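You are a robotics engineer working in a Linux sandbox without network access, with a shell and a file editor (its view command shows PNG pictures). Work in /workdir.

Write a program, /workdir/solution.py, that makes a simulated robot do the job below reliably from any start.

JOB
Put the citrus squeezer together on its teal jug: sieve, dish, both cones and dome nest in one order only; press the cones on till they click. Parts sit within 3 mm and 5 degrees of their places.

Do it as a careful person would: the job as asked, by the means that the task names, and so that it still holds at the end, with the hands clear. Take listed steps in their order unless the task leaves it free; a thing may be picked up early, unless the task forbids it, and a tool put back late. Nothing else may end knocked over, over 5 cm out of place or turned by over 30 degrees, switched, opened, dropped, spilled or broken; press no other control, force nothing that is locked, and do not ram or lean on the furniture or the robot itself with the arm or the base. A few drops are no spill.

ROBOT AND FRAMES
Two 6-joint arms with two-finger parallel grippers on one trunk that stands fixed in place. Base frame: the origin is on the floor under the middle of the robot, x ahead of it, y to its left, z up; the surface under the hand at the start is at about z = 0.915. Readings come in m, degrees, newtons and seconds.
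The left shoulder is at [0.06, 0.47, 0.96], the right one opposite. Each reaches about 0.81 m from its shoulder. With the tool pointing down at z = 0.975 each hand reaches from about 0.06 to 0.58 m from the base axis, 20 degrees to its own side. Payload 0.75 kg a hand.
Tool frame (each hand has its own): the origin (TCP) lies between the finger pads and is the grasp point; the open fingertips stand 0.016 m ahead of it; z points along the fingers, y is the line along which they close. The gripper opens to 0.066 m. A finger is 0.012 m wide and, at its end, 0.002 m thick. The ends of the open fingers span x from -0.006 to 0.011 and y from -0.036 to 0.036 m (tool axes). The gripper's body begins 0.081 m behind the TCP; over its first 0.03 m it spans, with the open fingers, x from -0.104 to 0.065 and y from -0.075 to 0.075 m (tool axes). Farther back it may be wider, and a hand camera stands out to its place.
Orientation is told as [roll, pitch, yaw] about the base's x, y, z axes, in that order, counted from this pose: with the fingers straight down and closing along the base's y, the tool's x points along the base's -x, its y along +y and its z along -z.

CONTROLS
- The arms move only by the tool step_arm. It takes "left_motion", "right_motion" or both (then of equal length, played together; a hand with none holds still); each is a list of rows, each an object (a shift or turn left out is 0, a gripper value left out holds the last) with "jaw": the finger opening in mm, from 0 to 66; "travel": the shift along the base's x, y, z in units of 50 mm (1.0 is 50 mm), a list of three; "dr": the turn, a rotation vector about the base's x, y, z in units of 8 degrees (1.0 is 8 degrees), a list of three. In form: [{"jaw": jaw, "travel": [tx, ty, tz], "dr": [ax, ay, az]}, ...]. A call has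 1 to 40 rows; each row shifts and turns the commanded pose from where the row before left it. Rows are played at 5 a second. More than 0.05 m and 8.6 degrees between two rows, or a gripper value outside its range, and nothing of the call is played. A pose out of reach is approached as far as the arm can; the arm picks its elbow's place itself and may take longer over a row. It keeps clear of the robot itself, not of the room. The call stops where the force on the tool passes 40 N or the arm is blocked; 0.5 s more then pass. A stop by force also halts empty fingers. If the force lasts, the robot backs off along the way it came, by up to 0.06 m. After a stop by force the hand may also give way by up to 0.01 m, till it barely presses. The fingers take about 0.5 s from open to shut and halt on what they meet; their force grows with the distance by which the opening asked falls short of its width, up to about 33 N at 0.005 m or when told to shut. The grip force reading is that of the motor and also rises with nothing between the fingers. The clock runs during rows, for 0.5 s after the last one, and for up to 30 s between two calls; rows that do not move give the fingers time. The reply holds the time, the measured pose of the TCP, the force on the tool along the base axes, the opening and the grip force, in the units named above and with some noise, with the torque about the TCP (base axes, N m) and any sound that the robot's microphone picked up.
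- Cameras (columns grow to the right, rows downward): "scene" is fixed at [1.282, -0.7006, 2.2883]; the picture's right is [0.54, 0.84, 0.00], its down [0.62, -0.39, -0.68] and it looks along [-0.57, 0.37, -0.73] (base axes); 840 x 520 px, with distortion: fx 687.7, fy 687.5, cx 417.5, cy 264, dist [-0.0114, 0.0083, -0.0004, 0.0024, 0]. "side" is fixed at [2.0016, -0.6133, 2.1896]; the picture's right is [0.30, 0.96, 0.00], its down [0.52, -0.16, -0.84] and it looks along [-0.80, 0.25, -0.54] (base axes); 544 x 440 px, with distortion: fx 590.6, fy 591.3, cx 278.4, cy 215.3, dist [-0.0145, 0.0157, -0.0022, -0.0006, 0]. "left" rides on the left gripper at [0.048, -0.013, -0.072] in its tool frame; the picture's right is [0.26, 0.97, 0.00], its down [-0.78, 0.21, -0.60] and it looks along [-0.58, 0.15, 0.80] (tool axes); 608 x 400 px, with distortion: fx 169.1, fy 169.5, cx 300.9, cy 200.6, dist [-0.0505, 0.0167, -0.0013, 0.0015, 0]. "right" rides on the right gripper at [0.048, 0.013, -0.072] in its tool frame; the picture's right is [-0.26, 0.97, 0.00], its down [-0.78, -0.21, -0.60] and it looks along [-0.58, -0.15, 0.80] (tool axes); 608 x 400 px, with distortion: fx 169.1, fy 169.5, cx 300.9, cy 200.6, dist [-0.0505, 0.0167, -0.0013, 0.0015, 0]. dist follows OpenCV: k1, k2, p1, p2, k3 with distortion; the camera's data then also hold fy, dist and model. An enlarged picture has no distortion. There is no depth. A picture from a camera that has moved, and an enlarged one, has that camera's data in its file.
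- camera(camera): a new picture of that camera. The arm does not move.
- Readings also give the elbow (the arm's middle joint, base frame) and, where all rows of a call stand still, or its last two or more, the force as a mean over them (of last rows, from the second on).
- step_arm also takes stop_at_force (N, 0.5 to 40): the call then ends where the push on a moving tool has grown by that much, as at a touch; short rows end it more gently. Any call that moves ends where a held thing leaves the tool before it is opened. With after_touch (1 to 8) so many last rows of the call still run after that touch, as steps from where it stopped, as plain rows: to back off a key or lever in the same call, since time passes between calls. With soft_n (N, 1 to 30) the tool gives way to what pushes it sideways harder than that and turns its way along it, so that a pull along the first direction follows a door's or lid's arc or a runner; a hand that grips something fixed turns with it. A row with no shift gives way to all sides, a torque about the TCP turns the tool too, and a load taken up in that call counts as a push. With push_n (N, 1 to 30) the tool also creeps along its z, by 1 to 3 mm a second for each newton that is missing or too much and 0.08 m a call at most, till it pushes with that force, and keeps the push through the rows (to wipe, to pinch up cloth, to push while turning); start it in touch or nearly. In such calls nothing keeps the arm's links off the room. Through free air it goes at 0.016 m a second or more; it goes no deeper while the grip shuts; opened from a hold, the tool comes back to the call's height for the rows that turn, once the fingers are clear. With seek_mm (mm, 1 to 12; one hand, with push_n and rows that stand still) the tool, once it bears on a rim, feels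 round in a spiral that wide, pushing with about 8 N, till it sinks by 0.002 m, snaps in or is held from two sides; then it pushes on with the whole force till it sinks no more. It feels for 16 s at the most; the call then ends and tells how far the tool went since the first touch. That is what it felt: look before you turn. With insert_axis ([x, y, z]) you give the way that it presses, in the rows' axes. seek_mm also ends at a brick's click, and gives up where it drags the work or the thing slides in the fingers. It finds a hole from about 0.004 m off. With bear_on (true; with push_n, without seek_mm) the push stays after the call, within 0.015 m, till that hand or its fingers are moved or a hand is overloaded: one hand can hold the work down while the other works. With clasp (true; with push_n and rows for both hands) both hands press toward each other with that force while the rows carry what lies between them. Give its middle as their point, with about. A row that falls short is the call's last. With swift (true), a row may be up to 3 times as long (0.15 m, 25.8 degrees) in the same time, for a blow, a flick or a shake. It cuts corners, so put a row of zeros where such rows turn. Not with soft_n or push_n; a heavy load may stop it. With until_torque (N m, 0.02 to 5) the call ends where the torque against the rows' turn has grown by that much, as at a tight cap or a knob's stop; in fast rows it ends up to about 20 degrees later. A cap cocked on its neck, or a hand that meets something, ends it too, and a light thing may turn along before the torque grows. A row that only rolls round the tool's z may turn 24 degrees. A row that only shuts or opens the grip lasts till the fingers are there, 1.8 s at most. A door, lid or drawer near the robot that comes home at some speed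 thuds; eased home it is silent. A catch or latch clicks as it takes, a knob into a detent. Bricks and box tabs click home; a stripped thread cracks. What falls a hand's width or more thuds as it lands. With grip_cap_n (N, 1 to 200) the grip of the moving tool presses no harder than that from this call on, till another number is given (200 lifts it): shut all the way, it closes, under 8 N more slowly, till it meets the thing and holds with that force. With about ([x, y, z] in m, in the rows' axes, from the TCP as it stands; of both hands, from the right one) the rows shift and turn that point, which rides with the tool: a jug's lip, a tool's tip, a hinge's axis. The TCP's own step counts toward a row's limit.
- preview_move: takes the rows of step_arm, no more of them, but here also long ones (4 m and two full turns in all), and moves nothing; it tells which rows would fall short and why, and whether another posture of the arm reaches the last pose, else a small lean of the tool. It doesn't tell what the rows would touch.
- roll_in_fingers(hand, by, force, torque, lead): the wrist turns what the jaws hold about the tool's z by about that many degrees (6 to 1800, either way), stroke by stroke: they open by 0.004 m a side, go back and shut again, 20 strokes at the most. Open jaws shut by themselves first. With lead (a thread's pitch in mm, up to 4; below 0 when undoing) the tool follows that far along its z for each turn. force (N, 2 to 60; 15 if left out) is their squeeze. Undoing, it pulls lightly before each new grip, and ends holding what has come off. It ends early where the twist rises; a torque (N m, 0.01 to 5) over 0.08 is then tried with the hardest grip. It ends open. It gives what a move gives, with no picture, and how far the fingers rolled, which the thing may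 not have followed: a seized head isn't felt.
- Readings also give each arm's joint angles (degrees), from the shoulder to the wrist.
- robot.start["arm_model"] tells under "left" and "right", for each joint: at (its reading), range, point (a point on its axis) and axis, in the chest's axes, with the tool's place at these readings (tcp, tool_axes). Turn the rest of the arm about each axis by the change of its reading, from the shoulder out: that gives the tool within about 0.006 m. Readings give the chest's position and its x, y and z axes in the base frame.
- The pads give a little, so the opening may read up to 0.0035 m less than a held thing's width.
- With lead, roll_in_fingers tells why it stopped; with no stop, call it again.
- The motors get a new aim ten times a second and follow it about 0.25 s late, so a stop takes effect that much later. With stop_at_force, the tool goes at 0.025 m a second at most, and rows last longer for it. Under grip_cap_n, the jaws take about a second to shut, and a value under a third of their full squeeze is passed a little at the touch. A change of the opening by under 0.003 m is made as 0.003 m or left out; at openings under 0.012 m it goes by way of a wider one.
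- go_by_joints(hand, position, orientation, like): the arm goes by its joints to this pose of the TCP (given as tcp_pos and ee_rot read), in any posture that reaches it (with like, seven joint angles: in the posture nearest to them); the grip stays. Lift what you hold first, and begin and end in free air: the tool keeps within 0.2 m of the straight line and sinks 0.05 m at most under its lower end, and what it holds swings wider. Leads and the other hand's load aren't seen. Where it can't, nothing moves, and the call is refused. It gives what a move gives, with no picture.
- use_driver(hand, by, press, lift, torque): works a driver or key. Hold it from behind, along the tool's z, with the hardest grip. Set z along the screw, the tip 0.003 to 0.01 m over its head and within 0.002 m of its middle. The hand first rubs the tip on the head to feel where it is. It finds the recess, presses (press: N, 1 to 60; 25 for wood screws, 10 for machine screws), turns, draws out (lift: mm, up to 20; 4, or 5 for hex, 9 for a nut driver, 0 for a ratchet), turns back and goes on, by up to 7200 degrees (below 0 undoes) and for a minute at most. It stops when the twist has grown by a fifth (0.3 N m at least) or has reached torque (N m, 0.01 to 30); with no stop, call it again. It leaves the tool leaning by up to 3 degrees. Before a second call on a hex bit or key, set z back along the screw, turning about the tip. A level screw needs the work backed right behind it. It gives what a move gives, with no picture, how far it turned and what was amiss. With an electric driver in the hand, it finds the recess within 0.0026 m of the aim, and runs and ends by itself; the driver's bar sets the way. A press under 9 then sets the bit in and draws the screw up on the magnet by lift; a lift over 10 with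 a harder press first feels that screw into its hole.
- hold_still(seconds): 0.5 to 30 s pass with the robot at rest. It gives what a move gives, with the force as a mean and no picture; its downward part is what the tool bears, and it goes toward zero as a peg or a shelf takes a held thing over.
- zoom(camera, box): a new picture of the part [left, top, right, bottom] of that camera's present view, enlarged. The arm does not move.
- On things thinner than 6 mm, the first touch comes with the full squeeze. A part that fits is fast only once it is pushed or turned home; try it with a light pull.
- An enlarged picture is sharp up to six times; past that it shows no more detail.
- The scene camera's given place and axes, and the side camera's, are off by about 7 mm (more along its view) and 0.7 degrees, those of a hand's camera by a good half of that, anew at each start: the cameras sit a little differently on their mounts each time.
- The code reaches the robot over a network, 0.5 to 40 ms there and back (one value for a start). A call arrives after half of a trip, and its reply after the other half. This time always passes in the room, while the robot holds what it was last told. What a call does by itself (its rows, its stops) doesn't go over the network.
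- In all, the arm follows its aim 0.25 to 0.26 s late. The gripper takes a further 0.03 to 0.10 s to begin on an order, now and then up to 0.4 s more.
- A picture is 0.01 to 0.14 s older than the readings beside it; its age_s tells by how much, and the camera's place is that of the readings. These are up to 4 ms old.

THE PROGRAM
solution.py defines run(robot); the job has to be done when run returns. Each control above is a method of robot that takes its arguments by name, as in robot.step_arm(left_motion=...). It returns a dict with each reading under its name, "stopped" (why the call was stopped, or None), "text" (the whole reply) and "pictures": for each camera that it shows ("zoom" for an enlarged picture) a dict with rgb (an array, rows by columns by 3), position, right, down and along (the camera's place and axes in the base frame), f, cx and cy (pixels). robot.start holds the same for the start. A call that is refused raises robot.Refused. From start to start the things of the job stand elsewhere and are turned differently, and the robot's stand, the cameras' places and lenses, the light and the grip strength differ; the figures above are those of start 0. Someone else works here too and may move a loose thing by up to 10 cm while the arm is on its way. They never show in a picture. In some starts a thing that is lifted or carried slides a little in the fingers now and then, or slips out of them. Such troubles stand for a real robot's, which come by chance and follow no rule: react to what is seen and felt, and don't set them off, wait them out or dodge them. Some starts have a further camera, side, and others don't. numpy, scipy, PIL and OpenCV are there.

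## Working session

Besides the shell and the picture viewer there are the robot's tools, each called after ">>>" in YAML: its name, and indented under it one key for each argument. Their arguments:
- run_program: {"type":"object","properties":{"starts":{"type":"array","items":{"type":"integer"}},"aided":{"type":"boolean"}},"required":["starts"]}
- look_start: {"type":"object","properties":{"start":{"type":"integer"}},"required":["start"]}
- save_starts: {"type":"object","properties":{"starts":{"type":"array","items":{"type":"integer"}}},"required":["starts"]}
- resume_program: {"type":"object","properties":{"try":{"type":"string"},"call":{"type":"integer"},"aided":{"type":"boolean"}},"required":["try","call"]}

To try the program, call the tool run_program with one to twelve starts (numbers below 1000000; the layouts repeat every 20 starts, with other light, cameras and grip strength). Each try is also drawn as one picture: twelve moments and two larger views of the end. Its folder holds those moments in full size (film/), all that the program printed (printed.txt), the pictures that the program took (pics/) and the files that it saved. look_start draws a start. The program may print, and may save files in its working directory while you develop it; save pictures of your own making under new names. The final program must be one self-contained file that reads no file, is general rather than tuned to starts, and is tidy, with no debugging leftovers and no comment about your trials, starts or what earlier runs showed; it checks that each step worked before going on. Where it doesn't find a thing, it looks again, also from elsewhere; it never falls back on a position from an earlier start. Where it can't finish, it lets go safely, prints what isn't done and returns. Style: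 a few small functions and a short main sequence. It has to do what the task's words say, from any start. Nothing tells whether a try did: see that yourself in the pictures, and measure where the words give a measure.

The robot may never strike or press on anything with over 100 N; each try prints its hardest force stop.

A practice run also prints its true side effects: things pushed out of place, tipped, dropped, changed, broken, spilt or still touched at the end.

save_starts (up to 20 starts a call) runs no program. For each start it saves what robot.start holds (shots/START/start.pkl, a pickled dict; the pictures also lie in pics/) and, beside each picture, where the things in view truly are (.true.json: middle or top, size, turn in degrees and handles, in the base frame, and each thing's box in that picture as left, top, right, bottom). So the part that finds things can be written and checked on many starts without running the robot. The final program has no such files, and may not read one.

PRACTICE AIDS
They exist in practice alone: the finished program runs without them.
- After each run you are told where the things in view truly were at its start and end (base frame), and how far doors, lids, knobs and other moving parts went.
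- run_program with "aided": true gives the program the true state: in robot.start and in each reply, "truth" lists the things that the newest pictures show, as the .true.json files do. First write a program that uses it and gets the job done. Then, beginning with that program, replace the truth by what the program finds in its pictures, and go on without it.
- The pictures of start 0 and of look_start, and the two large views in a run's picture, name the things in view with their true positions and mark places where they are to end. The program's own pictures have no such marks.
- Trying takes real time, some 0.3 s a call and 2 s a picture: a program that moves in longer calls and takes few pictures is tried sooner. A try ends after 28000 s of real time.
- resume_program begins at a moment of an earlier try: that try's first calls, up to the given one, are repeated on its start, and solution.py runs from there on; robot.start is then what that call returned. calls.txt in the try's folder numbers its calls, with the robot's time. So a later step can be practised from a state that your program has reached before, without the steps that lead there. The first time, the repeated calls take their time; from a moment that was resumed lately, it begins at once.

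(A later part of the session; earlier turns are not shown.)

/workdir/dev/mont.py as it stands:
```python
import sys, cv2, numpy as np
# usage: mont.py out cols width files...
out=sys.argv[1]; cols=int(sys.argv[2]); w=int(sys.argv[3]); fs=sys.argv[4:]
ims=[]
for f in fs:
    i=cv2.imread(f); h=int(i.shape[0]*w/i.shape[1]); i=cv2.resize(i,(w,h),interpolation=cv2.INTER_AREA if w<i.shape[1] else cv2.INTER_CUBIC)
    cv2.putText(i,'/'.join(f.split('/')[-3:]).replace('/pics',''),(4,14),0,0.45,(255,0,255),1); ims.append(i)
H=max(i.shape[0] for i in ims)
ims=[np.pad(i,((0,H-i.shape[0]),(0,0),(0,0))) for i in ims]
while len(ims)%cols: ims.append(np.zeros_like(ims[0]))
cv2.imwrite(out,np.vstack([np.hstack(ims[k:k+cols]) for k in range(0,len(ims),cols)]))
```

>>> run_program:
  starts: [12,13]
  aided: true

```text
start 12: the program ran to its end; ended at 201 s after 211 calls; force stops 0; side effects: none; picture: runs/013_start12/film.png
truly, at the start (base frame, m): teal squeezer jug middle [0.332, 0.098, 0.938], turned 108.0 degrees; white pulp sieve middle [0.495, -0.152, 0.925], turned 83.0 degrees; orange pip dish middle [0.441, -0.003, 0.929], turned 52.0 degrees; clear dome middle [0.494, 0.211, 0.946], turned -100.0 degrees; green lime cone middle [0.415, -0.148, 0.932], turned -147.0 degrees; yellow lemon cone middle [0.424, 0.313, 0.94], turned 77.0 degrees; lemon middle [0.671, -0.019, 0.98], turned -48.0 degrees; lemon middle [0.678, -0.077, 0.955], turned -73.0 degrees; lemon bowl middle [0.682, -0.076, 0.957], turned -77.0 degrees; lemon middle [0.695, -0.13, 0.978], turned -80.0 degrees
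truly, at the end (base frame, m): teal squeezer jug middle [0.333, 0.1, 0.938], turned 108.0 degrees; white pulp sieve middle [0.333, 0.1, 0.964], turned 123.0 degrees; orange pip dish middle [0.334, 0.1, 0.982], turned 50.0 degrees; clear dome middle [0.494, 0.211, 0.946], turned -100.0 degrees; green lime cone middle [0.334, 0.1, 0.992], turned -126.0 degrees; yellow lemon cone middle [0.433, 0.318, 0.94], turned 56.0 degrees; lemon flesh middle [0.633, -0.448, 0.958], slid to 0.0 (shut 0.0, open 0.02); lemon half middle [0.633, -0.448, 0.94], turned -90.0 degrees; shot glass middle [0.66, 0.471, 0.953], turned -70.0 degrees; lemon plate middle [0.65, -0.495, 0.925], turned -90.0 degrees; shot glass middle [0.665, 0.4, 0.953], turned -70.0 degrees
truly, parts that move: lemon flesh slides from 0 (shut) to 20 (open) mm: 0 at the start, 0 to 0 on the way, 0 at the end
0.4  9.2] match 0.81 axes [ 0.  -0.1] [0.4 0.6] true [0.  0.  7.5] [1, 0] [5.2, 9.8, 4.9]
  lower True
  goal 3.0 miss [ 0.1 -0.3  1.5] match 0.81 axes [-0.4 -0.1] [1.2 1. ] true [1.  0.  0.5] [1, 0] [4.1, 8.1, 5.3]
  lower False
  goal 0.0 miss [ 0.1 -0.   1.5] match 0.80 axes [-0.9 -0. ] [0.7 1.3] true [1.  0.  0.5] [1, 0] [0.4, 1.7, 2.4]
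dish cost 38.52005135124131 left
 picked left 20 1 0.0086 [ 7.3 -0.3 29.9] [ 0.4 -0.1]
  goal 32.0 miss [-1.   1.4 32.8] match 0.74 axes [-0.3  0.7] [-0.3 -0.4] true [ 0.   2.  32.5] [1, 0] [3.8, -7.0, 3.1]
  goal 10.0 miss [ 0.9  0.5 10.5] match 0.84 axes [-0.2 -0.1] [-0.2 -0.5] true [ 2.   1.  10.5] [0, 0] [2.1, -0.5, 5.3]
  goal 10.0 miss [-0.2 -0.1 10.4] match 0.86 axes [ 0.1 -0.1] [-0.2 -0.5] true [ 0.   0.  10.5] [0, 0] [-2.4, 4.0, -3.4]
  lower True
  goal 3.0 miss [-0.7 -0.5  2. ] match 0.92 axes [0.  0.4] [-0.1 -0.5] true [0.  0.  2.5] [1, 0] [2.7, -5.7, 3.0]
  lower True
  goal 0.0 miss [ 0.2 -0.5  0.9] match 0.88 axes [-0.2 -0.2] [ 1.1 -1.9] true [1.  0.  0.5] [0, 0] [5.2, -7.7, 7.0]
lime cone cost 47.33811185364868 right
 picked right 30 1 0.0284 [ 9.3 -0.2 26.5] [0.7 2.1]
  goal 47.0 miss [-1.5 -2.  48.9] match 0.80 axes [ 0.1 -0.3] [0.2 0.3] true [-3. -2. 49.] [2, 0] [-9.2, -18.9, -6.4]
  goal 25.0 miss [-0.1  0.8 25.6] match 0.79 axes [0.3 1.2] [0.2 0.2] true [-1.  0. 27.] [2, 0] [4.6, 8.4, 5.3]
  lower True
  goal 18.0 miss [ 0.1 -0.2 16.6] match 0.78 axes [0.2 1.6] [0.2 0.1] true [-1.  0. 18.] [1, 0] [3.8, 8.2, 3.9]
  lower True
  goal 0.0 miss [0.5 0.  0.1] match 0.76 axes [0.3 1.4] [0.2 0.1] true [0. 0. 1.] [1, 0] [5.8, 11.4, 7.0]
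  press [ 330.4   93.2 1002.4] [7.8, 13.4, 10.5] 0.0284 true [0. 0. 1.] [0, 0] []
  press [ 330.4   93.3 1002.5] [5.2, 8.5, 8.5] 0.0284 true [0. 0. 1.] [0, 0] []
  press [ 330.6   93.6 1002.4] [6.5, 12.8, 12.0] 0.0284 true [1. 1. 1.] [0, 0] []
  press [ 330.6   93.5 1002.3] [6.5, 12.9, 11.8] 0.0284 true [1. 1. 1.] [0, 0] []
  press [ 330.4   93.9 1002.1] [6.3, 11.3, 13.8] 0.0284 true [1. 1. 1.] [0, 0] []
  press [ 330.6   94.3 1002.1] [6.5, 10.7, 14.8] 0.0284 true [0. 0. 1.] [0, 0] []
  press [ 330.6   94.3 1002. ] [6.5, 10.0, 14.5] 0.0284 true [0. 0. 1.] [0, 0] []
  press [ 330.9   94.7 1002.2] [5.6, 11.3, 16.6] 0.0284 true [0. 1. 1.] [1, 0] []
lemon cone cost 37.512913534793356 left
 picked left 20 1 0.0442 [10.2 -0.2 31.4] [-1.4 -0.9]
Not done: the left arm was stopped: stopped in row 4 (left hand): the held thing left the tool; the commanded pose is now the measured one

start 13: the program ran to its end; ended at 197 s after 212 calls; force stops 0; side effects: none; picture: runs/013_start13/film.png
truly, at the start (base frame, m): teal squeezer jug middle [0.435, -0.048, 0.938], turned -61.0 degrees; white pulp sieve middle [0.509, -0.184, 0.925], turned -86.0 degrees; orange pip dish middle [0.451, 0.153, 0.929], turned 109.0 degrees; clear dome middle [0.311, 0.097, 0.946], turned -137.0 degrees; green lime cone middle [0.399, -0.195, 0.932], turned 158.0 degrees; yellow lemon cone middle [0.529, 0.049, 0.94], turned 178.0 degrees; lemon middle [0.671, -0.119, 0.98], turned -48.0 degrees; lemon middle [0.678, -0.177, 0.955], turned -73.0 degrees; juicer reamer middle [0.667, 0.073, 0.978], turned -100.0 degrees; lemon bowl middle [0.682, -0.176, 0.957], turned -77.0 degrees; lemon middle [0.695, -0.23, 0.978], turned -80.0 degrees; juicer bowl middle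 [0.666, 0.073, 0.938], turned -100.0 degrees
truly, at the end (base frame, m): teal squeezer jug middle [0.437, -0.047, 0.938], turned -59.0 degrees; white pulp sieve middle [0.437, -0.047, 0.964], turned -72.0 degrees; orange pip dish middle [0.437, -0.046, 0.982], turned 97.0 degrees; clear dome middle [0.311, 0.097, 0.946], turned -137.0 degrees; green lime cone middle [0.437, -0.046, 0.992], turned 168.0 degrees; yellow lemon cone middle [0.423, 0.214, 0.935], turned -136.0 degrees; lemon flesh middle [0.633, -0.548, 0.958], slid to 0.0 (shut 0.0, open 0.02); lemon half middle [0.633, -0.548, 0.94], turned -90.0 degrees; measuring cup middle [0.661, 0.578, 0.958], turned 68.0 degrees; shot glass middle [0.66, 0.371, 0.953], turned -70.0 degrees; lemon plate middle [0.65, -0.595, 0.925], turned -90.0 degrees
truly, parts that move: lemon flesh slides from 0 (shut) to 20 (open) mm: 0 at the start, 0 to 0 on the way, 0 at the end
-0. ] [ 0.1 -0. ] true [1.  0.  9.5] [0, 0] [-7.1, -8.4, -5.6]
  lower True
  goal 3.0 miss [-0.1 -0.1  4. ] match 0.76 axes [-0.  -0.1] [0.1 0. ] true [1.  0.  2.5] [0, 0] [2.1, 3.0, 2.3]
  lower False
  goal 0.0 miss [-0.8 -0.   1.1] match 0.80 axes [-0.7 -0.1] [-0.9  0.2] true [-1.   0.   0.5] [1, 0] [8.1, 11.6, 12.6]
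dish cost 53.943375355771636 left
 picked left 30 1 0.0086 [12.3  0.3 29.4] [ 0.5 -0.6]
  goal 32.0 miss [-3.1 -3.6 31.9] match 0.75 axes [-1.   1.5] [-0.1  0.8] true [-3.  -4.  32.5] [1, 0] [-9.0, 12.5, -6.4]
  goal 10.0 miss [ 0.4 -0.6 11.2] match 0.79 axes [-0.2  0.3] [-0.   0.7] true [ 1.  -1.  11.5] [1, 0] [1.1, -1.2, 2.1]
  goal 10.0 miss [-0.1  0.4  9.4] match 0.81 axes [-0.  -0.1] [0.2 0.7] true [0.  0.  9.5] [1, 0] [2.9, -3.8, 1.6]
  lower True
  goal 3.0 miss [-0.3 -0.7  3.6] match 0.81 axes [0.4 0.3] [0.2 0.6] true [ 0.  -1.   2.5] [1, 0] [-2.5, 3.1, 0.3]
  lower True
  goal 0.0 miss [0.5 0.5 0.7] match 0.78 axes [-0.2  1.1] [0.8 0.8] true [1.  1.  0.5] [0, 0] [12.2, -15.5, 10.9]
lime cone cost 41.65835218275862 right
 picked right 20 1 0.0288 [ 6.6 -0.2 26.6] [0.1 0.5]
  goal 47.0 miss [-1.6 -1.  46.8] match 0.79 axes [-0.2  0.1] [ 0.1 -0.1] true [-2. -1. 48.] [0, 0] [-10.6, -13.9, -5.4]
  goal 25.0 miss [ 0.  -0.1 25. ] match 0.80 axes [-0.3  0.4] [-0.  -0.2] true [ 0. -1. 26.] [0, 0] [-7.5, -7.3, -6.7]
  lower True
  goal 18.0 miss [ 0.2  0.5 13.9] match 0.77 axes [-0.5 -0. ] [-0.  -0.3] true [ 0.  1. 15.] [0, 0] [7.9, 9.6, 4.0]
  lower True
  goal 0.0 miss [-0.1 -0.   0.5] match 0.79 axes [-0.1 -0.4] [-0.1 -0.2] true [-1.  0.  1.] [0, 0] [8.8, 8.6, 6.8]
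  press [ 433.4  -47.2 1001.8] [9.0, 11.2, 10.0] 0.0288 true [0. 0. 1.] [0, 0] []
  press [ 433.6  -46.9 1001.7] [10.2, 10.4, 10.9] 0.0288 true [0. 0. 1.] [0, 0] []
  press [ 433.5  -46.9 1001.7] [10.9, 12.8, 11.6] 0.0288 true [0. 0. 1.] [1, 0] []
  press [ 433.6  -46.8 1001.6] [9.9, 10.6, 14.0] 0.0288 true [0. 0. 1.] [1, 0] []
  press [ 433.9  -46.6 1001.4] [7.9, 10.2, 14.9] 0.0288 true [0. 1. 1.] [0, 0] []
  press [ 434.   -46.5 1001.4] [7.0, 8.3, 15.7] 0.0288 true [0. 1. 1.] [0, 0] []
  press [ 434.2  -46.3 1001.3] [7.1, 8.1, 17.8] 0.0288 true [0. 0. 1.] [0, 0] []
  press [ 434.4  -46.1 1001.2] [6.4, 6.2, 18.9] 0.0288 true [1. 0. 1.] [0, 0] []
lemon cone cost 63.694820784840715 left
 picked left 35 1 0.0439 [13.5  0.3 29.9] [-0.7  1.1]
Not done: the left arm was stopped: stopped in row 7 (left hand): the held thing left the tool; the commanded pose is now the measured one
```

```bash
cd /workdir; cat > dev/calls.py <<'E'
import pickle,sys,numpy as np
np.set_printoptions(precision=1,suppress=True,linewidth=220)
log=[l for l in pickle.load(open(sys.argv[1]+'/log.pkl','rb')) if l[0]!='note']
a,b=int(sys.argv[2]),int(sys.argv[3])
for i,(n,k,r) in enumerate(log):
    if not a<=i<=b: continue
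    if n=='zoom':
        print(i,'zoom',[(t['name'].split()[-2],np.round(np.array(t['centre'])*1000).astype(int).tolist(),t.get('tilt')) for t in r.get('truth',[]) if len(sys.argv)>4 and sys.argv[4] in t['name']]); continue
    h='left' if 'left_motion' in k else 'right'
    rows=k.get(h+'_motion',[])
    tr=sum((np.array(x.get('travel',[0,0,0])) for x in rows),np.zeros(3))*50
    extra=[l for l in r['text'].split('\n') if not l.startswith(('left','right','chest','clock'))]
    print(i,'%.1f'%r['clock'],h[0],len(rows),tr,[x['jaw'] for x in rows if 'jaw' in x],{a:b for a,b in k.items() if 'motion' not in a} or '',np.array(r[h+'_tcp_pos'])*1000,r[h+'_contact_force'],r[h+'_gripper_width'],r[h+'_gripper_force'],extra or '')
E
python dev/calls.py runs/013_start12 158 212 cone; python dev/calls.py runs/013_start13 196 212 lemon\ cone
```

```text
158 152.6 r 1 [ 1.1 -1.1 -2.1] []  [ 328.9   93.7 1025.1] [3.4, 7.6, 4.6] 0.0284 24.7 
159 153.3 r 1 [ 0.5 -0.3 -2.1] []  [ 329.6   93.5 1024.4] [3.3, 8.3, 5.1] 0.0284 25.2 
160 154.1 r 1 [-1.1  0.3 -2.1] []  [ 329.4   93.2 1019. ] [3.8, 8.2, 3.9] 0.0284 25.2 
161 zoom [('lime', [333, 98, 1009], 1), ('lemon', [424, 313, 940], 0)]
162 155.2 r 1 [ 0.   0.1 -2.1] []  [ 329.7   93.4 1017.4] [3.5, 7.2, 4.0] 0.0284 24.8 
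163 155.9 r 1 [-1.4  0.4 -2.1] []  [ 328.9   93.8 1014.6] [4.6, 8.0, 4.4] 0.0284 25.0 
164 156.6 r 1 [ 2.3 -1.3 -2.1] []  [ 328.4   92.9 1012.2] [3.6, 8.6, 4.5] 0.0284 25.2 
165 157.4 r 1 [ 0.7  0.4 -2.1] []  [ 328.8   92.7 1011.9] [1.5, 6.7, 4.8] 0.0284 24.7 
166 158.1 r 1 [-0.7  1.1 -2.1] []  [ 329.3   94.4 1007.2] [2.9, 9.4, 3.6] 0.0284 24.8 
167 158.8 r 1 [ 0.7 -1.9 -2.5] []  [ 330.3   93.6 1006.9] [2.4, 5.7, 3.1] 0.0284 24.7 
168 159.6 r 1 [-2.6  1.2 -1.8] []  [ 329.9   92.5 1002.7] [5.8, 11.4, 7.0] 0.0284 25.1 
169 zoom [('lime', [333, 97, 992], 1), ('lemon', [424, 313, 940], 0)]
170 160.8 r 2 [ 0.  0. -3.] []  [ 330.4   93.2 1002.4] [7.8, 13.4, 10.5] 0.0284 25.4 
171 zoom [('lime', [333, 98, 992], 0), ('lemon', [424, 313, 940], 0)]
172 161.8 r 2 [ 0.  0. -3.] []  [ 330.4   93.3 1002.5] [5.2, 8.5, 8.5] 0.0284 25.1 
173 zoom [('lime', [333, 98, 992], 0), ('lemon', [424, 313, 940], 0)]
174 162.8 r 2 [ 0.  0. -3.] []  [ 330.6   93.6 1002.4] [6.5, 12.8, 12.0] 0.0284 24.7 
175 zoom [('lime', [334, 99, 992], 0), ('lemon', [424, 313, 940], 0)]
176 163.8 r 2 [ 0.  0. -3.] []  [ 330.6   93.5 1002.3] [6.5, 12.9, 11.8] 0.0284 25.2 
177 zoom [('lime', [334, 99, 992], 0), ('lemon', [424, 313, 940], 0)]
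178 164.8 r 2 [ 0.  0. -3.] []  [ 330.4   93.9 1002.1] [6.3, 11.3, 13.8] 0.0284 24.5 
179 zoom [('lime', [334, 99, 992], 0), ('lemon', [424, 313, 940], 0)]
180 165.8 r 2 [ 0.  0. -3.] []  [ 330.6   94.3 1002.1] [6.5, 10.7, 14.8] 0.0284 25.4 
181 zoom [('lime', [334, 99, 992], 0), ('lemon', [424, 313, 940], 0)]
182 166.8 r 2 [ 0.  0. -3.] []  [ 330.6   94.3 1002. ] [6.5, 10.0, 14.5] 0.0284 25.0 
183 zoom [('lime', [334, 99, 992], 0), ('lemon', [424, 313, 940], 0)]
184 167.7 r 2 [ 0.  0. -3.] []  [ 330.9   94.7 1002.2] [5.6, 11.3, 16.6] 0.0284 25.1 
185 zoom [('lime', [334, 100, 992], 1), ('lemon', [424, 313, 940], 0)]
186 169.6 r 2 [0. 0. 0.] [37.00000000000001]  [ 330.9   94.5 1002.5] [-1.9, -5.0, -2.5] 0.0374 0.1 
187 170.5 r 2 [ 3.   1.6 31.7] []  [ 331.2   93.5 1011.5] [-6.2, -13.8, -4.2] 0.0374 0.0 
188 172.5 r 7 [ -4.2  -9.6 144. ] []  [ 328.2   93.2 1133.5] [1.3, 0.3, -5.8] 0.0374 0.1 
189 178.9 r 29 [ -25.3 -561.3   15.7] []  [ 301.2 -474.4 1182.5] [-6.2, 1.6, -9.7] 0.0374 0.1 
190 181.2 l 9 [  92.3 -151.5  -23.7] []  [ 391.2  326.2 1132.7] [-8.6, 3.9, -6.8] 0.0236 0.0 
191 zoom [('lime', [334, 100, 992], 0), ('lemon', [424, 313, 940], 0)]
192 zoom [('lime', [334, 100, 992], 0), ('lemon', [424, 313, 940], 0)]
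193 183.5 l 2 [0. 0. 0.] [59.0]  [ 391.6  325.7 1132.7] [1.6, -1.3, 2.4] 0.0586 0.0 
194 185.4 l 7 [  30.6   -6.9 -122.7] []  [ 425.6  316.8 1015.7] [0.5, -1.5, 5.7] 0.0586 0.0 
195 zoom [('lime', [334, 100, 992], 0), ('lemon', [424, 313, 940], 0)]
196 186.5 l 2 [ -3.1  -3.7 -26.7] []  [422.  313.2 990. ] [1.2, -0.2, 4.9] 0.0586 0.0 
197 187.2 l 1 [1.2 1.7 5.9] []  [422.6 312.7 988.1] [5.6, -3.8, 3.8] 0.0586 0.0 
198 188.0 l 1 [2.4 0.4 4. ] []  [422.  314.4 987.5] [-5.2, 0.8, -5.2] 0.0586 0.0 
199 188.7 l 1 [ 1.9 -1.6  1.6] []  [424.2 314.  988.6] [-0.9, -1.4, -2.1] 0.0586 0.0 
200 zoom [('lime', [334, 100, 992], 0), ('lemon', [424, 313, 940], 0)]
201 189.7 l 2 [ -3.9  -0.2 -46.3] []  [422.6 315.6 955.8] [1.1, -0.1, 5.4] 0.0586 0.2 
202 190.5 l 1 [ 0.5 -2.6  4.6] []  [423.4 312.5 953.9] [6.1, -1.4, 4.2] 0.0586 0.0 
203 zoom [('lime', [334, 100, 992], 0), ('lemon', [424, 313, 940], 0)]
204 191.3 l 1 [-0.9 -0.2 -4.3] []  [422.8 312.5 949.4] [5.6, -2.2, 3.0] 0.0586 0.1 
205 193.0 l 2 [0. 0. 0.] [0]  [422.7 312.4 948.9] [4.5, -2.8, 5.3] 0.0442 24.9 
206 193.9 l 2 [ 2.2  0.8 40.4] []  [423.2 312.3 975.2] [0.9, -0.3, -7.4] 0.0442 24.9 
207 zoom [('lime', [334, 100, 992], 0), ('lemon', [424, 313, 966], 0)]
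208 196.0 l 8 [  1.9   1.  146. ] []  [ 424.  313. 1054.] [-0.5, 1.3, -0.2] 0.0 19.2 ['stopped in row 4 (left hand): the held thing left the tool; the commanded pose is now the measured one']
209 197.5 l 5 [ 2.5 -0.5 75.7] []  [ 424.2  313.5 1129.5] [-9.7, 5.0, -8.2] 0.0 19.2 
210 200.2 l 11 [-131.8  162.1   30.8] []  [ 300.   472.3 1161.9] [7.8, -1.4, 4.1] 0.0 19.7 
211 201.2 r 2 [ -8.5   6.  -22. ] []  [ 296.8 -471.9 1161.1] [8.2, -0.5, 7.8] 0.0374 0.0 
196 180.1 l 1 [ 0.2 -1.1  5.2] []  [528.6  56.9 985.8] [-7.9, 6.6, -5.7] 0.0583 0.1 
197 180.8 l 1 [ 0.1 -2.   2.5] []  [530.2  56.  989.9] [6.2, -4.6, 1.2] 0.0583 0.1 
198 181.5 l 1 [-2.3  1.1 -5.7] []  [530.   56.1 989.8] [5.9, -5.4, 0.6] 0.0583 0.1 
199 182.3 l 1 [-0.3 -0.5 -1. ] []  [529.8  56.2 988.9] [8.0, -5.5, 1.9] 0.0583 0.0 
200 zoom [('lemon', [529, 49, 940], 0)]
201 183.3 l 2 [  0.4   1.2 -47.8] []  [528.3  57.3 954.9] [2.2, -2.6, 5.6] 0.0583 0.1 
202 184.0 l 1 [ 0.3 -1.   8.6] []  [528.7  56.9 952.9] [8.2, -6.3, 3.2] 0.0583 0.1 
203 zoom [('lemon', [529, 49, 940], 0)]
204 184.8 l 1 [ 1.5  2.5 -3.9] []  [527.6  56.9 948.3] [6.9, -6.4, 2.0] 0.0583 0.1 
205 185.5 l 1 [2.1 1.4 1.8] []  [529.3  58.9 948.3] [-5.1, 3.5, -1.8] 0.0583 0.1 
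206 186.7 l 2 [0. 0. 0.] [0]  [530.   59.7 948.5] [-3.4, 3.0, 0.1] 0.0439 30.5 
207 187.6 l 2 [-0.5  0.2 42.9] []  [530.6  60.5 971. ] [-0.7, 0.8, -7.3] 0.0439 30.9 
208 zoom [('lemon', [531, 51, 963], 1)]
209 190.0 l 9 [ -1.4   1.2 142.3] []  [ 531.3   59.  1093.3] [1.3, -1.9, 1.1] 0.0 23.1 ['stopped in row 7 (left hand): the held thing left the tool; the commanded pose is now the measured one']
210 191.2 l 3 [ 1.  -1.4 32.5] []  [ 531.3   60.2 1130.9] [-15.6, 14.3, -10.2] 0.0 22.2 
211 196.5 l 24 [-234.3  417.5   29.8] []  [ 302.4  475.1 1166.1] [8.5, -1.0, 6.7] 0.0 22.5 
212 197.2 r 1 [ 12.    3.6 -24.6] []  [ 301.7 -470.6 1152.2] [0.1, -1.2, 6.1] 0.0367 0.0 
```

```bash
cd /workdir; python dev/mont.py /tmp/m.png 3 600 $(ls runs/013_start12/fit_*.jpg | tail -2) $(ls runs/013_start13/fit_*.jpg | tail -1) $(ls runs/013_start12/fit_*.jpg | tail -9 | head -3); tail -n 12 runs/013_start12/calls.txt; ls runs/013_start12/film
```

```text
200 188.7 s zoom
201 189.7 s step_arm
202 190.5 s step_arm
203 190.5 s zoom
204 191.3 s step_arm
205 193.0 s step_arm
206 193.9 s step_arm
207 193.9 s zoom
208 196.0 s step_arm
209 197.5 s step_arm
210 200.2 s step_arm
211 201.2 s step_arm
00_0s.png
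01_18s.png
02_30s.png
03_48s.png
04_68s.png
05_84s.png
06_94s.png
07_111s.png
08_133s.png
09_157s.png
10_179s.png
11_201s.png
```

View /tmp/m.png

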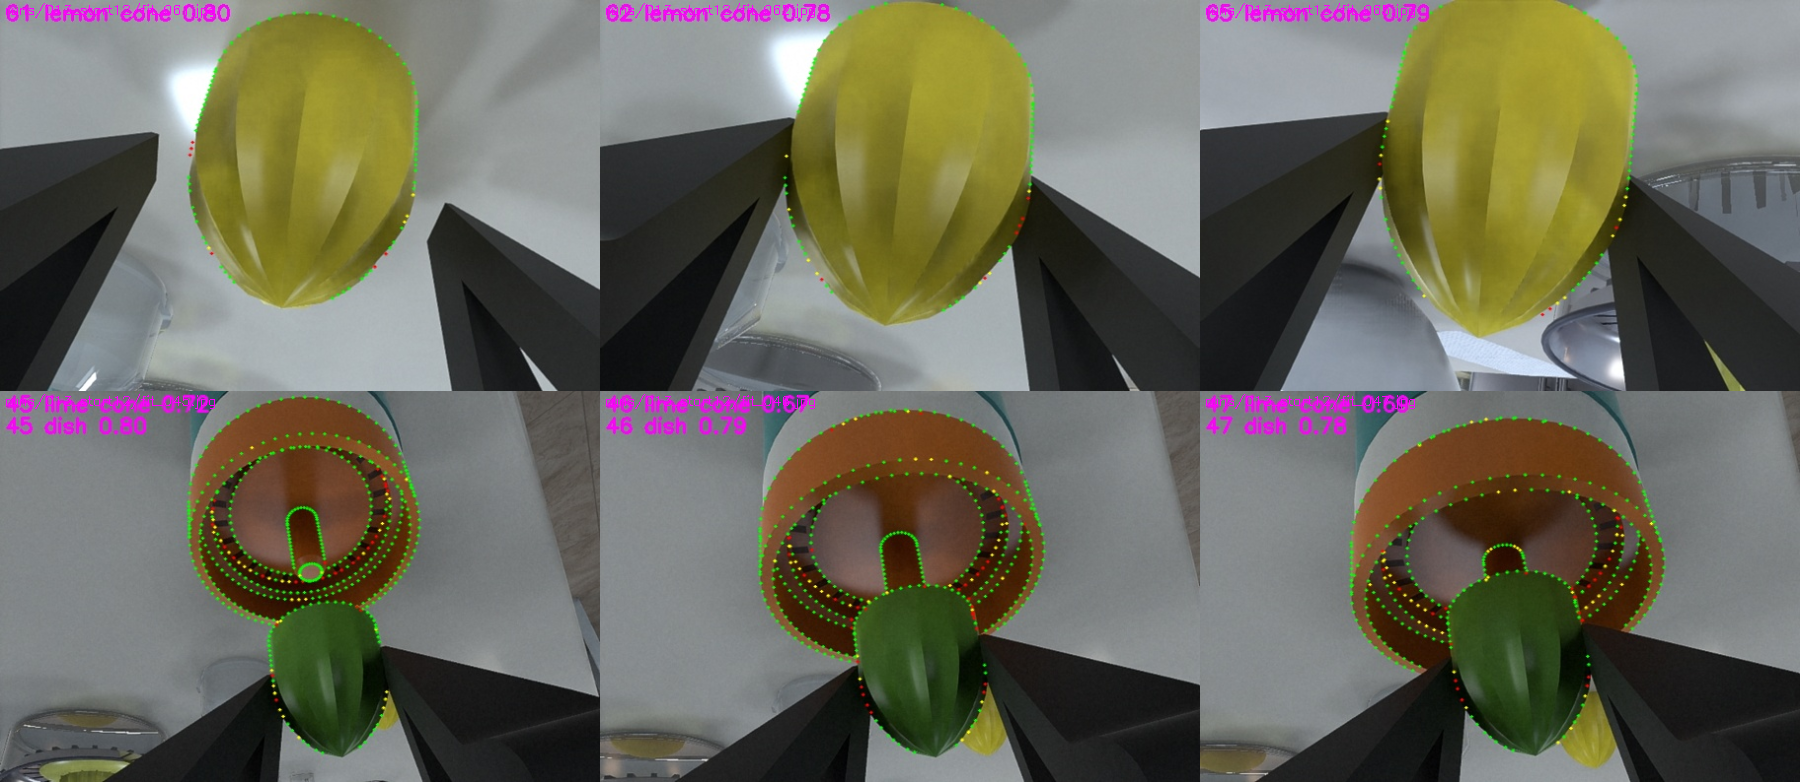

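```bash
cd /workdir; cat > solution.py <<'E'
import numpy as np
def run(robot):
    print(sorted(robot.start))
    def show(r):
        z=robot.zoom(camera='left',box=[200,20,420,165])
        t=[t for t in z['truth'] if 'lemon cone' in t['name']]
        print(r['clock'],r['left_tcp_pos'],r['left_gripper_width'],r['left_gripper_force'],[(np.round((np.array(x['centre'])-r['left_tcp_pos'])*1000,1).tolist(),x.get('tilt')) for x in t],r['stopped'])
    for k in range(4):
        show(robot.hold_still(seconds=2))
    for k in range(8):
        show(robot.step_arm(left_motion=[{'travel':[0,0,.4]}]))
E
```

```text
(no output)
```

>>> resume_program:
  try: "013_start12"
  call: 206
  aided: true

```text
start 12: the program ran to its end; ended at 212 s after 24 calls; force stops 0; side effects: none; picture: runs/014_start12/film.png
truly, at the start (base frame, m): teal squeezer jug middle [0.332, 0.098, 0.938], turned 108.0 degrees; white pulp sieve middle [0.495, -0.152, 0.925], turned 83.0 degrees; orange pip dish middle [0.441, -0.003, 0.929], turned 52.0 degrees; clear dome middle [0.494, 0.211, 0.946], turned -100.0 degrees; green lime cone middle [0.415, -0.148, 0.932], turned -147.0 degrees; yellow lemon cone middle [0.424, 0.313, 0.94], turned 77.0 degrees; lemon middle [0.671, -0.019, 0.98], turned -48.0 degrees; lemon middle [0.678, -0.077, 0.955], turned -73.0 degrees; lemon bowl middle [0.682, -0.076, 0.957], turned -77.0 degrees; lemon middle [0.695, -0.13, 0.978], turned -80.0 degrees
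truly, at the end (base frame, m): teal squeezer jug middle [0.333, 0.1, 0.938], turned 108.0 degrees; white pulp sieve middle [0.333, 0.1, 0.964], turned 123.0 degrees; orange pip dish middle [0.334, 0.1, 0.982], turned 50.0 degrees; clear dome middle [0.494, 0.211, 0.946], turned -100.0 degrees; green lime cone middle [0.334, 0.1, 0.992], turned -126.0 degrees; yellow lemon cone middle [0.323, 0.362, 0.935], turned 59.0 degrees; shot glass middle [0.665, 0.4, 0.953], turned -70.0 degrees; juicer reamer middle [0.667, 0.173, 0.978], turned -100.0 degrees; shot glass middle [0.66, 0.471, 0.953], turned -70.0 degrees; juicer bowl middle [0.666, 0.173, 0.938], turned -100.0 degrees; lemon flesh middle [0.633, -0.448, 0.958], slid to 0.0 (shut 0.0, open 0.02); lemon half middle [0.633, -0.448, 0.94], turned -90.0 degrees; lemon middle [0.671, -0.019, 0.98], turned -48.0 degrees; lemon plate middle [0.65, -0.495, 0.925], turned -90.0 degrees
truly, parts that move: lemon flesh slides from 0 (shut) to 20 (open) mm: 0 at the start, 0 to 0 on the way, 0 at the end
['arm_model', 'chest axes', 'chest position', 'clock', "left joints allow a turn about the tool's z of", 'left_contact_force', 'left_ee_rot', 'left_elbow', 'left_gripper_force', 'left_gripper_width', 'left_joint angles', 'left_moment', 'left_tcp_pos', 'pictures', 'right_contact_force', 'right_ee_rot', 'right_elbow', 'right_gripper_force', 'right_gripper_width', 'right_joint angles', 'right_moment', 'right_tcp_pos', 'stopped', 'text', 'truth']
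196.4 [0.4236, 0.3119, 0.9767] 0.0442 25.1 [([1.4, 0.1, -8.7], 0)] None
199.0 [0.4239, 0.3119, 0.9777] 0.0442 25.1 [([1.1, 0.1, -8.7], 0)] None
201.6 [0.4244, 0.3116, 0.9785] 0.0442 25.6 [([1.6, 0.4, -8.5], 0)] None
204.2 [0.4246, 0.3116, 0.9793] 0.0442 24.9 [([1.4, 0.4, -9.3], 0)] None
205.8 [0.4234, 0.3119, 0.9972] 0.0 20.0 [([-100.4, 50.1, -62.2], 107)] stopped in row 1 (left hand): the held thing left the tool; the commanded pose is now the measured one
207.0 [0.4228, 0.3126, 1.005] 0.0 19.2 [([-99.8, 49.4, -70.0], 107)] stopped in row 1 (left hand): the held thing left the tool; the commanded pose is now the measured one
207.8 [0.4223, 0.3129, 1.0162] 0.0 19.7 [([-99.3, 49.1, -81.2], 107)] None
208.6 [0.4246, 0.3112, 1.0352] 0.0 20.1 [([-101.6, 50.8, -100.2], 107)] None
209.3 [0.4256, 0.3108, 1.0533] 0.0 19.3 [([-102.6, 51.2, -118.3], 107)] None
210.1 [0.425, 0.3112, 1.0727] 0.0 19.8 [([-102.0, 50.8, -137.7], 107)] None
210.9 [0.425, 0.311, 1.0936] 0.0 19.6 [([-102.0, 51.0, -158.6], 107)] None
211.7 [0.4244, 0.3112, 1.1162] 0.0 19.8 [([-101.4, 50.8, -181.2], 107)] None
```

```bash
cd /workdir; cat > solution.py <<'E'
import numpy as np
def run(robot):
    def show(r):
        z=robot.zoom(camera='left',box=[200,20,420,165])
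        t=[t for t in z['truth'] if 'lemon cone' in t['name']]
        print(r['clock'],r['left_tcp_pos'],r['left_gripper_width'],r['left_gripper_force'],[(np.round((np.array(x['centre'])-r['left_tcp_pos'])*1000,1).tolist(),x.get('tilt')) for x in t],r['stopped'])
    show(robot.step_arm(left_motion=[{'travel':[0,0,-.2]},{}]))
    show(robot.step_arm(left_motion=[{'jaw':0},{}]))
    for k in range(3):
        show(robot.step_arm(left_motion=[{'travel':[0,0,.4]}]*3))
    for k in range(4):
        show(robot.step_arm(left_motion=[{'travel':[0,-.4*(-1)**k,0]}]*8))
E
```

```text
(no output)
```

>>> resume_program:
  try: "013_start12"
  call: 204
  aided: true

```text
start 12: the program ran to its end; ended at 206 s after 18 calls; force stops 0; side effects: sq lemon is still touched; picture: runs/015_start12/film.png
truly, at the start (base frame, m): teal squeezer jug middle [0.332, 0.098, 0.938], turned 108.0 degrees; white pulp sieve middle [0.495, -0.152, 0.925], turned 83.0 degrees; orange pip dish middle [0.441, -0.003, 0.929], turned 52.0 degrees; clear dome middle [0.494, 0.211, 0.946], turned -100.0 degrees; green lime cone middle [0.415, -0.148, 0.932], turned -147.0 degrees; yellow lemon cone middle [0.424, 0.313, 0.94], turned 77.0 degrees; lemon middle [0.671, -0.019, 0.98], turned -48.0 degrees; lemon middle [0.678, -0.077, 0.955], turned -73.0 degrees; lemon bowl middle [0.682, -0.076, 0.957], turned -77.0 degrees; lemon middle [0.695, -0.13, 0.978], turned -80.0 degrees
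truly, at the end (base frame, m): teal squeezer jug middle [0.333, 0.1, 0.938], turned 108.0 degrees; white pulp sieve middle [0.333, 0.1, 0.964], turned 123.0 degrees; orange pip dish middle [0.334, 0.1, 0.982], turned 50.0 degrees; clear dome middle [0.494, 0.211, 0.946], turned -100.0 degrees; green lime cone middle [0.334, 0.1, 0.992], turned -126.0 degrees; yellow lemon cone middle [0.429, 0.309, 1.097], turned 80.0 degrees; shot glass middle [0.665, 0.4, 0.953], turned -70.0 degrees; juicer reamer middle [0.667, 0.173, 0.978], turned -100.0 degrees; shot glass middle [0.66, 0.471, 0.953], turned -70.0 degrees; juicer bowl middle [0.666, 0.173, 0.938], turned -100.0 degrees; lemon flesh middle [0.633, -0.448, 0.958], slid to 0.0 (shut 0.0, open 0.02); lemon half middle [0.633, -0.448, 0.94], turned -90.0 degrees; lemon middle [0.671, -0.019, 0.98], turned -48.0 degrees; lemon plate middle [0.65, -0.495, 0.925], turned -90.0 degrees
truly, parts that move: lemon flesh slides from 0 (shut) to 20 (open) mm: 0 at the start, 0 to 0 on the way, 0 at the end
192.2 [0.4217, 0.3118, 0.9428] 0.0586 0.0 [([2.3, 1.2, -2.8], 0)] None
193.9 [0.4218, 0.3117, 0.9422] 0.0442 25.0 [([2.2, 0.3, -2.2], 0)] None
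195.1 [0.4212, 0.3116, 0.986] 0.0452 0.4 [([2.8, 0.4, -13.0], 6)] None
196.3 [0.4217, 0.3117, 1.0452] 0.0422 24.8 [([2.3, 0.3, -13.2], 6)] None
197.5 [0.4234, 0.3101, 1.1113] 0.0422 24.8 [([1.6, -0.1, -13.3], 5)] None
199.7 [0.4231, 0.1523, 1.1196] 0.0422 25.0 [([2.9, 1.7, -13.6], 4)] None
201.8 [0.4261, 0.3084, 1.1112] 0.042 24.8 [([1.9, 0.6, -14.2], 5)] None
204.0 [0.4211, 0.1524, 1.1168] 0.0422 24.6 [([2.9, 1.6, -13.8], 4)] None
206.2 [0.4268, 0.3084, 1.1107] 0.042 24.8 [([2.2, 0.6, -13.7], 5)] None
```

```bash
cd /workdir; python - <<'E'
import pickle
for d in ('013_start12','013_start13'):
    log=[l for l in pickle.load(open(f'runs/{d}/log.pkl','rb')) if l[0]!='note']
    keys=set()
    for i,(n,k,r) in enumerate(log):
        new=set(r)-keys
        if new and i: print(d,i,{a:r[a] for a in new if a not in('pictures','truth','text')})
        keys|=set(r)
        if any(w in r.get('text','') for w in('click','sound','thud','heard')): print(d,i,r['text'])
    print(log[184][2]['text'])
    print([t for t in log[185][2]['truth'] if 'lime' in t['name'] or 'dish' in t['name']])
E
cat shots/12/pics/000_scene.true.json | python -m json.tool | grep -v '^ *[-0-9]' | head -60
```

```text
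013_start12 1 {"left joints allow a turn about the tool's z of": [170.0, -170.0]}
013_start12 2 {'2.00 times; it has an f, cx and cy of its own': ''}
013_start12 3 {'0.96 times; it has an f, cx and cy of its own': ''}
013_start12 4 {'4.19 times; it has an f, cx and cy of its own': ''}
013_start12 5 {'4.72 times; it has an f, cx and cy of its own': ''}
013_start12 6 {'4.90 times; it has an f, cx and cy of its own': ''}
013_start12 9 {'4.82 times; it has an f, cx and cy of its own': ''}
013_start12 10 {'4.40 times; it has an f, cx and cy of its own': ''}
013_start12 11 {'4.74 times; it has an f, cx and cy of its own': ''}
013_start12 13 {"right joints allow a turn about the tool's z of": [170.0, -170.0]}
013_start12 14 {'1.97 times; it has an f, cx and cy of its own': ''}
013_start12 22 {'4.28 times; it has an f, cx and cy of its own': ''}
013_start12 23 {'left_mean force': [-1.51, -0.04, -4.52], 'right_mean force': [-10.62, -7.81, -7.43]}
013_start12 26 {'2.83 times; it has an f, cx and cy of its own': ''}
013_start12 30 {'2.60 times; it has an f, cx and cy of its own': ''}
013_start12 35 {'2.46 times; it has an f, cx and cy of its own': ''}
013_start12 39 {'2.58 times; it has an f, cx and cy of its own': ''}
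013_start12 43 {'3.74 times; it has an f, cx and cy of its own': ''}
013_start12 55 {'2.26 times; it has an f, cx and cy of its own': ''}
013_start12 59 {'2.31 times; it has an f, cx and cy of its own': ''}
013_start12 63 {'2.32 times; it has an f, cx and cy of its own': ''}
013_start12 70 {'4.44 times; it has an f, cx and cy of its own': ''}
013_start12 75 {'2.78 times; it has an f, cx and cy of its own': ''}
013_start12 79 {'2.55 times; it has an f, cx and cy of its own': ''}
013_start12 86 {'2.34 times; it has an f, cx and cy of its own': ''}
013_start12 97 {'2.47 times; it has an f, cx and cy of its own': ''}
013_start12 101 {'3.81 times; it has an f, cx and cy of its own': ''}
013_start12 104 {'2.15 times; it has an f, cx and cy of its own': ''}
013_start12 117 {'2.43 times; it has an f, cx and cy of its own': ''}
013_start12 120 {'2.40 times; it has an f, cx and cy of its own': ''}
013_start12 131 {'4.55 times; it has an f, cx and cy of its own': ''}
013_start12 133 {'4.26 times; it has an f, cx and cy of its own': ''}
013_start12 137 {'3.91 times; it has an f, cx and cy of its own': ''}
013_start12 142 {'4.31 times; it has an f, cx and cy of its own': ''}
013_start12 146 {'3.29 times; it has an f, cx and cy of its own': ''}
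013_start12 157 {'2.56 times; it has an f, cx and cy of its own': ''}
013_start12 161 {'2.75 times; it has an f, cx and cy of its own': ''}
013_start12 169 {'2.76 times; it has an f, cx and cy of its own': ''}
013_start12 171 {'2.68 times; it has an f, cx and cy of its own': ''}
013_start12 175 {'2.66 times; it has an f, cx and cy of its own': ''}
013_start12 181 {'2.64 times; it has an f, cx and cy of its own': ''}
013_start12 185 {'2.62 times; it has an f, cx and cy of its own': ''}
013_start12 186 {'right hand out of reach, approached as far as the arm can': "row 1 (row 1: the arm can't take that pose from this posture; short by 0.0 m and 3.0 degrees)"}
013_start12 192 {'4.77 times; it has an f, cx and cy of its own': ''}
013_start12 195 {'3.95 times; it has an f, cx and cy of its own': ''}
013_start12 200 {'3.48 times; it has an f, cx and cy of its own': ''}
013_start12 203 {'2.91 times; it has an f, cx and cy of its own': ''}
013_start12 207 {'3.08 times; it has an f, cx and cy of its own': ''}
013_start12 208 {'stopped in row 4 (left hand)': 'the held thing left the tool; the commanded pose is now the measured one'}
clock: 167.7
left_tcp_pos: [0.3013, 0.4749, 1.1597]
left_ee_rot: [-0.7, -1.1, 1.1]
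left_contact_force: [-0.4, 0.2, -0.8]
left_moment: [0.01, -0.04, 0.02]
left_gripper_width: 0.0236
left_gripper_force: 0.2
left_joint angles: [-1.8, -19.9, 0.0, 91.1, 0.8, 107.8, -0.5]
left_elbow: [0.0139, 0.469, 1.2619]
right_tcp_pos: [0.3309, 0.0947, 1.0022]
right_ee_rot: [1.3, -34.6, 63.9]
right_contact_force: [5.6, 11.3, 16.6]
right_moment: [-0.22, 0.13, -0.02]
right_gripper_width: 0.0284
right_gripper_force: 25.1
right_joint angles: [64.0, 32.9, 0.0, 59.5, 1.6, 53.0, -0.9]
right_elbow: [0.1539, -0.2791, 1.1788]
right joints allow a turn about the tool's z of: [170.0, -170.0]
chest position: [-0.0001, -0.0002, 0.9601]
chest axes: [[1.0, 0.0, 0.0002], [0.0, 1.0, 0.0001], [-0.0002, -0.0001, 1.0]]
[{'name': 'orange pip dish', 'centre': [0.334, 0.099, 0.982], 'size': [0.07, 0.07, 0.028], 'yaw': 50.0, 'tilt': 0, 'foot_top_z': [0.968, 0.996]}, {'name': 'green lime cone', 'centre': [0.334, 0.1, 0.992], 'size': [0.03, 0.03, 0.034], 'yaw': -126.0, 'tilt': 1, 'foot_top_z': [0.975, 1.009]}]
013_start13 1 {"left joints allow a turn about the tool's z of": [170.0, -170.0]}
013_start13 2 {'1.99 times; it has an f, cx and cy of its own': ''}
013_start13 3 {'0.96 times; it has an f, cx and cy of its own': ''}
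013_start13 4 {'4.86 times; it has an f, cx and cy of its own': ''}
013_start13 5 {'4.90 times; it has an f, cx and cy of its own': ''}
013_start13 6 {'4.81 times; it has an f, cx and cy of its own': ''}
013_start13 7 {'4.88 times; it has an f, cx and cy of its own': ''}
013_start13 8 {'4.84 times; it has an f, cx and cy of its own': ''}
013_start13 9 {'3.36 times; it has an f, cx and cy of its own': ''}
013_start13 12 {'4.40 times; it has an f, cx and cy of its own': ''}
013_start13 13 {'4.82 times; it has an f, cx and cy of its own': ''}
013_start13 14 {'4.73 times; it has an f, cx and cy of its own': ''}
013_start13 16 {"right joints allow a turn about the tool's z of": [170.0, -170.0]}
013_start13 25 {'4.33 times; it has an f, cx and cy of its own': ''}
013_start13 26 {'left_mean force': [2.47, 0.62, 4.06], 'right_mean force': [-5.35, -3.77, -2.95]}
013_start13 28 {'3.06 times; it has an f, cx and cy of its own': ''}
013_start13 34 {'2.73 times; it has an f, cx and cy of its own': ''}
013_start13 36 {'2.60 times; it has an f, cx and cy of its own': ''}
013_start13 41 {'2.67 times; it has an f, cx and cy of its own': ''}
013_start13 45 {'3.82 times; it has an f, cx and cy of its own': ''}
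013_start13 48 {'2.21 times; it has an f, cx and cy of its own': ''}
013_start13 52 {'2.43 times; it has an f, cx and cy of its own': ''}
013_start13 59 {'2.48 times; it has an f, cx and cy of its own': ''}
013_start13 65 {'2.50 times; it has an f, cx and cy of its own': ''}
013_start13 72 {'4.10 times; it has an f, cx and cy of its own': ''}
013_start13 76 {'2.47 times; it has an f, cx and cy of its own': ''}
013_start13 78 {'2.31 times; it has an f, cx and cy of its own': ''}
013_start13 81 {'2.14 times; it has an f, cx and cy of its own': ''}
013_start13 86 {'2.20 times; it has an f, cx and cy of its own': ''}
013_start13 90 {'3.70 times; it has an f, cx and cy of its own': ''}
013_start13 93 {'1.79 times; it has an f, cx and cy of its own': ''}
013_start13 101 {'2.02 times; it has an f, cx and cy of its own': ''}
013_start13 110 {'2.05 times; it has an f, cx and cy of its own': ''}
013_start13 114 {'2.10 times; it has an f, cx and cy of its own': ''}
013_start13 118 {'2.13 times; it has an f, cx and cy of its own': ''}
013_start13 125 {'4.76 times; it has an f, cx and cy of its own': ''}
013_start13 133 {'4.58 times; it has an f, cx and cy of its own': ''}
013_start13 137 {'4.04 times; it has an f, cx and cy of its own': ''}
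013_start13 143 {'4.41 times; it has an f, cx and cy of its own': ''}
013_start13 147 {'3.21 times; it has an f, cx and cy of its own': ''}
013_start13 149 {'2.61 times; it has an f, cx and cy of its own': ''}
013_start13 153 {'2.88 times; it has an f, cx and cy of its own': ''}
013_start13 159 {'3.04 times; it has an f, cx and cy of its own': ''}
013_start13 167 {'2.87 times; it has an f, cx and cy of its own': ''}
013_start13 169 {'2.84 times; it has an f, cx and cy of its own': ''}
013_start13 175 {'2.82 times; it has an f, cx and cy of its own': ''}
013_start13 179 {'2.80 times; it has an f, cx and cy of its own': ''}
013_start13 183 {'2.78 times; it has an f, cx and cy of its own': ''}
013_start13 190 {'4.78 times; it has an f, cx and cy of its own': ''}
013_start13 194 {'3.19 times; it has an f, cx and cy of its own': ''}
013_start13 200 {'3.01 times; it has an f, cx and cy of its own': ''}
013_start13 203 {'2.70 times; it has an f, cx and cy of its own': ''}
013_start13 208 {'2.89 times; it has an f, cx and cy of its own': ''}
013_start13 209 {'stopped in row 7 (left hand)': 'the held thing left the tool; the commanded pose is now the measured one'}
clock: 161.5
left_tcp_pos: [0.3025, 0.4768, 1.1632]
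left_ee_rot: [-0.4, 2.0, 1.0]
left_contact_force: [-0.2, 0.0, -0.3]
left_mean force: [-0.95, 0.03, -0.54]
left_moment: [-0.04, 0.01, 0.01]
left_gripper_width: 0.0234
left_gripper_force: 0.1
left_joint angles: [-1.9, -17.5, 0.0, 88.3, 0.4, 111.3, -0.8]
left_elbow: [0.0258, 0.469, 1.2639]
right_tcp_pos: [0.4347, -0.0462, 1.0019]
right_ee_rot: [-1.4, -23.6, 49.6]
right_contact_force: [-0.1, -1.3, 0.1]
right_mean force: [-1.04, -1.75, -0.73]
right_moment: [0.05, 0.03, -0.01]
right_gripper_width: 0.0367
right_gripper_force: 0.1
right_joint angles: [48.9, 26.3, 0.0, 67.1, -1.2, 63.1, -0.1]
right_elbow: [0.1822, -0.3299, 1.203]
right joints allow a turn about the tool's z of: [170.0, -170.0]
chest position: [0.0001, -0.0, 0.9601]
chest axes: [[1.0, 0.0, 0.0], [0.0, 1.0, 0.0], [0.0, 0.0, 1.0]]
[{'name': 'orange pip dish', 'centre': [0.437, -0.046, 0.982], 'size': [0.07, 0.07, 0.028], 'yaw': 97.0, 'tilt': 0, 'foot_top_z': [0.968, 0.996]}, {'name': 'green lime cone', 'centre': [0.437, -0.046, 0.992], 'size': [0.03, 0.03, 0.034], 'yaw': 168.0, 'tilt': 0, 'foot_top_z': [0.975, 1.009]}]
{
    "time_s": 0.0,
    "things": [
        {
            "name": "teal squeezer jug",
            "centre": [
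            ],
            "size": [
            ],
            "yaw": 108.0,
            "tilt": 0,
            "foot_top_z": [
            ],
            "box": [
            ]
        },
        {
            "name": "white pulp sieve",
            "centre": [
            ],
            "size": [
            ],
            "yaw": 83.0,
            "tilt": 0,
            "foot_top_z": [
            ],
            "box": [
            ]
        },
        {
            "name": "orange pip dish",
            "centre": [
            ],
            "size": [
            ],
            "yaw": 52.0,
            "tilt": 0,
            "foot_top_z": [
            ],
            "box": [
            ]
        },
        {
            "name": "clear dome",
            "centre": [
            ],
            "size": [
            ],
            "yaw": -100.0,
            "tilt": 0,
            "foot_top_z": [
            ],
            "box": [
            ]
        },
        {
            "name": "green lime cone",
            "centre": [
            ],
            "size": [
```

View /workdir/runs/014_start12/film.png

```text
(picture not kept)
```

```bash
cd /workdir; cat > solution.py <<'E'
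import numpy as np
def run(robot):
    h='right'
    def show(r):
        z=robot.zoom(camera=h,box=[200,20,420,165])
        t=[t for t in z['truth'] if 'lime' in t['name'] or 'dish' in t['name']]
        extra=[l for l in r['text'].split('\n') if not l.startswith(('left_','right_','chest','clock')) and 'joints allow' not in l]
        print(r['clock'],r[h+'_tcp_pos'],r[h+'_ee_rot'],r[h+'_contact_force'],r[h+'_gripper_width'],[(x['centre'],x.get('tilt')) for x in t],extra)
    for f in (5,10,15,20,25,30):
        try: show(robot.step_arm(right_motion=[{}]*8,push_n=f,insert_axis=[0,0,-1]))
        except robot.Refused as e: print(e); break
    show(robot.step_arm(right_motion=[{'jaw':36},{}]))
E
```

```text
(no output)
```

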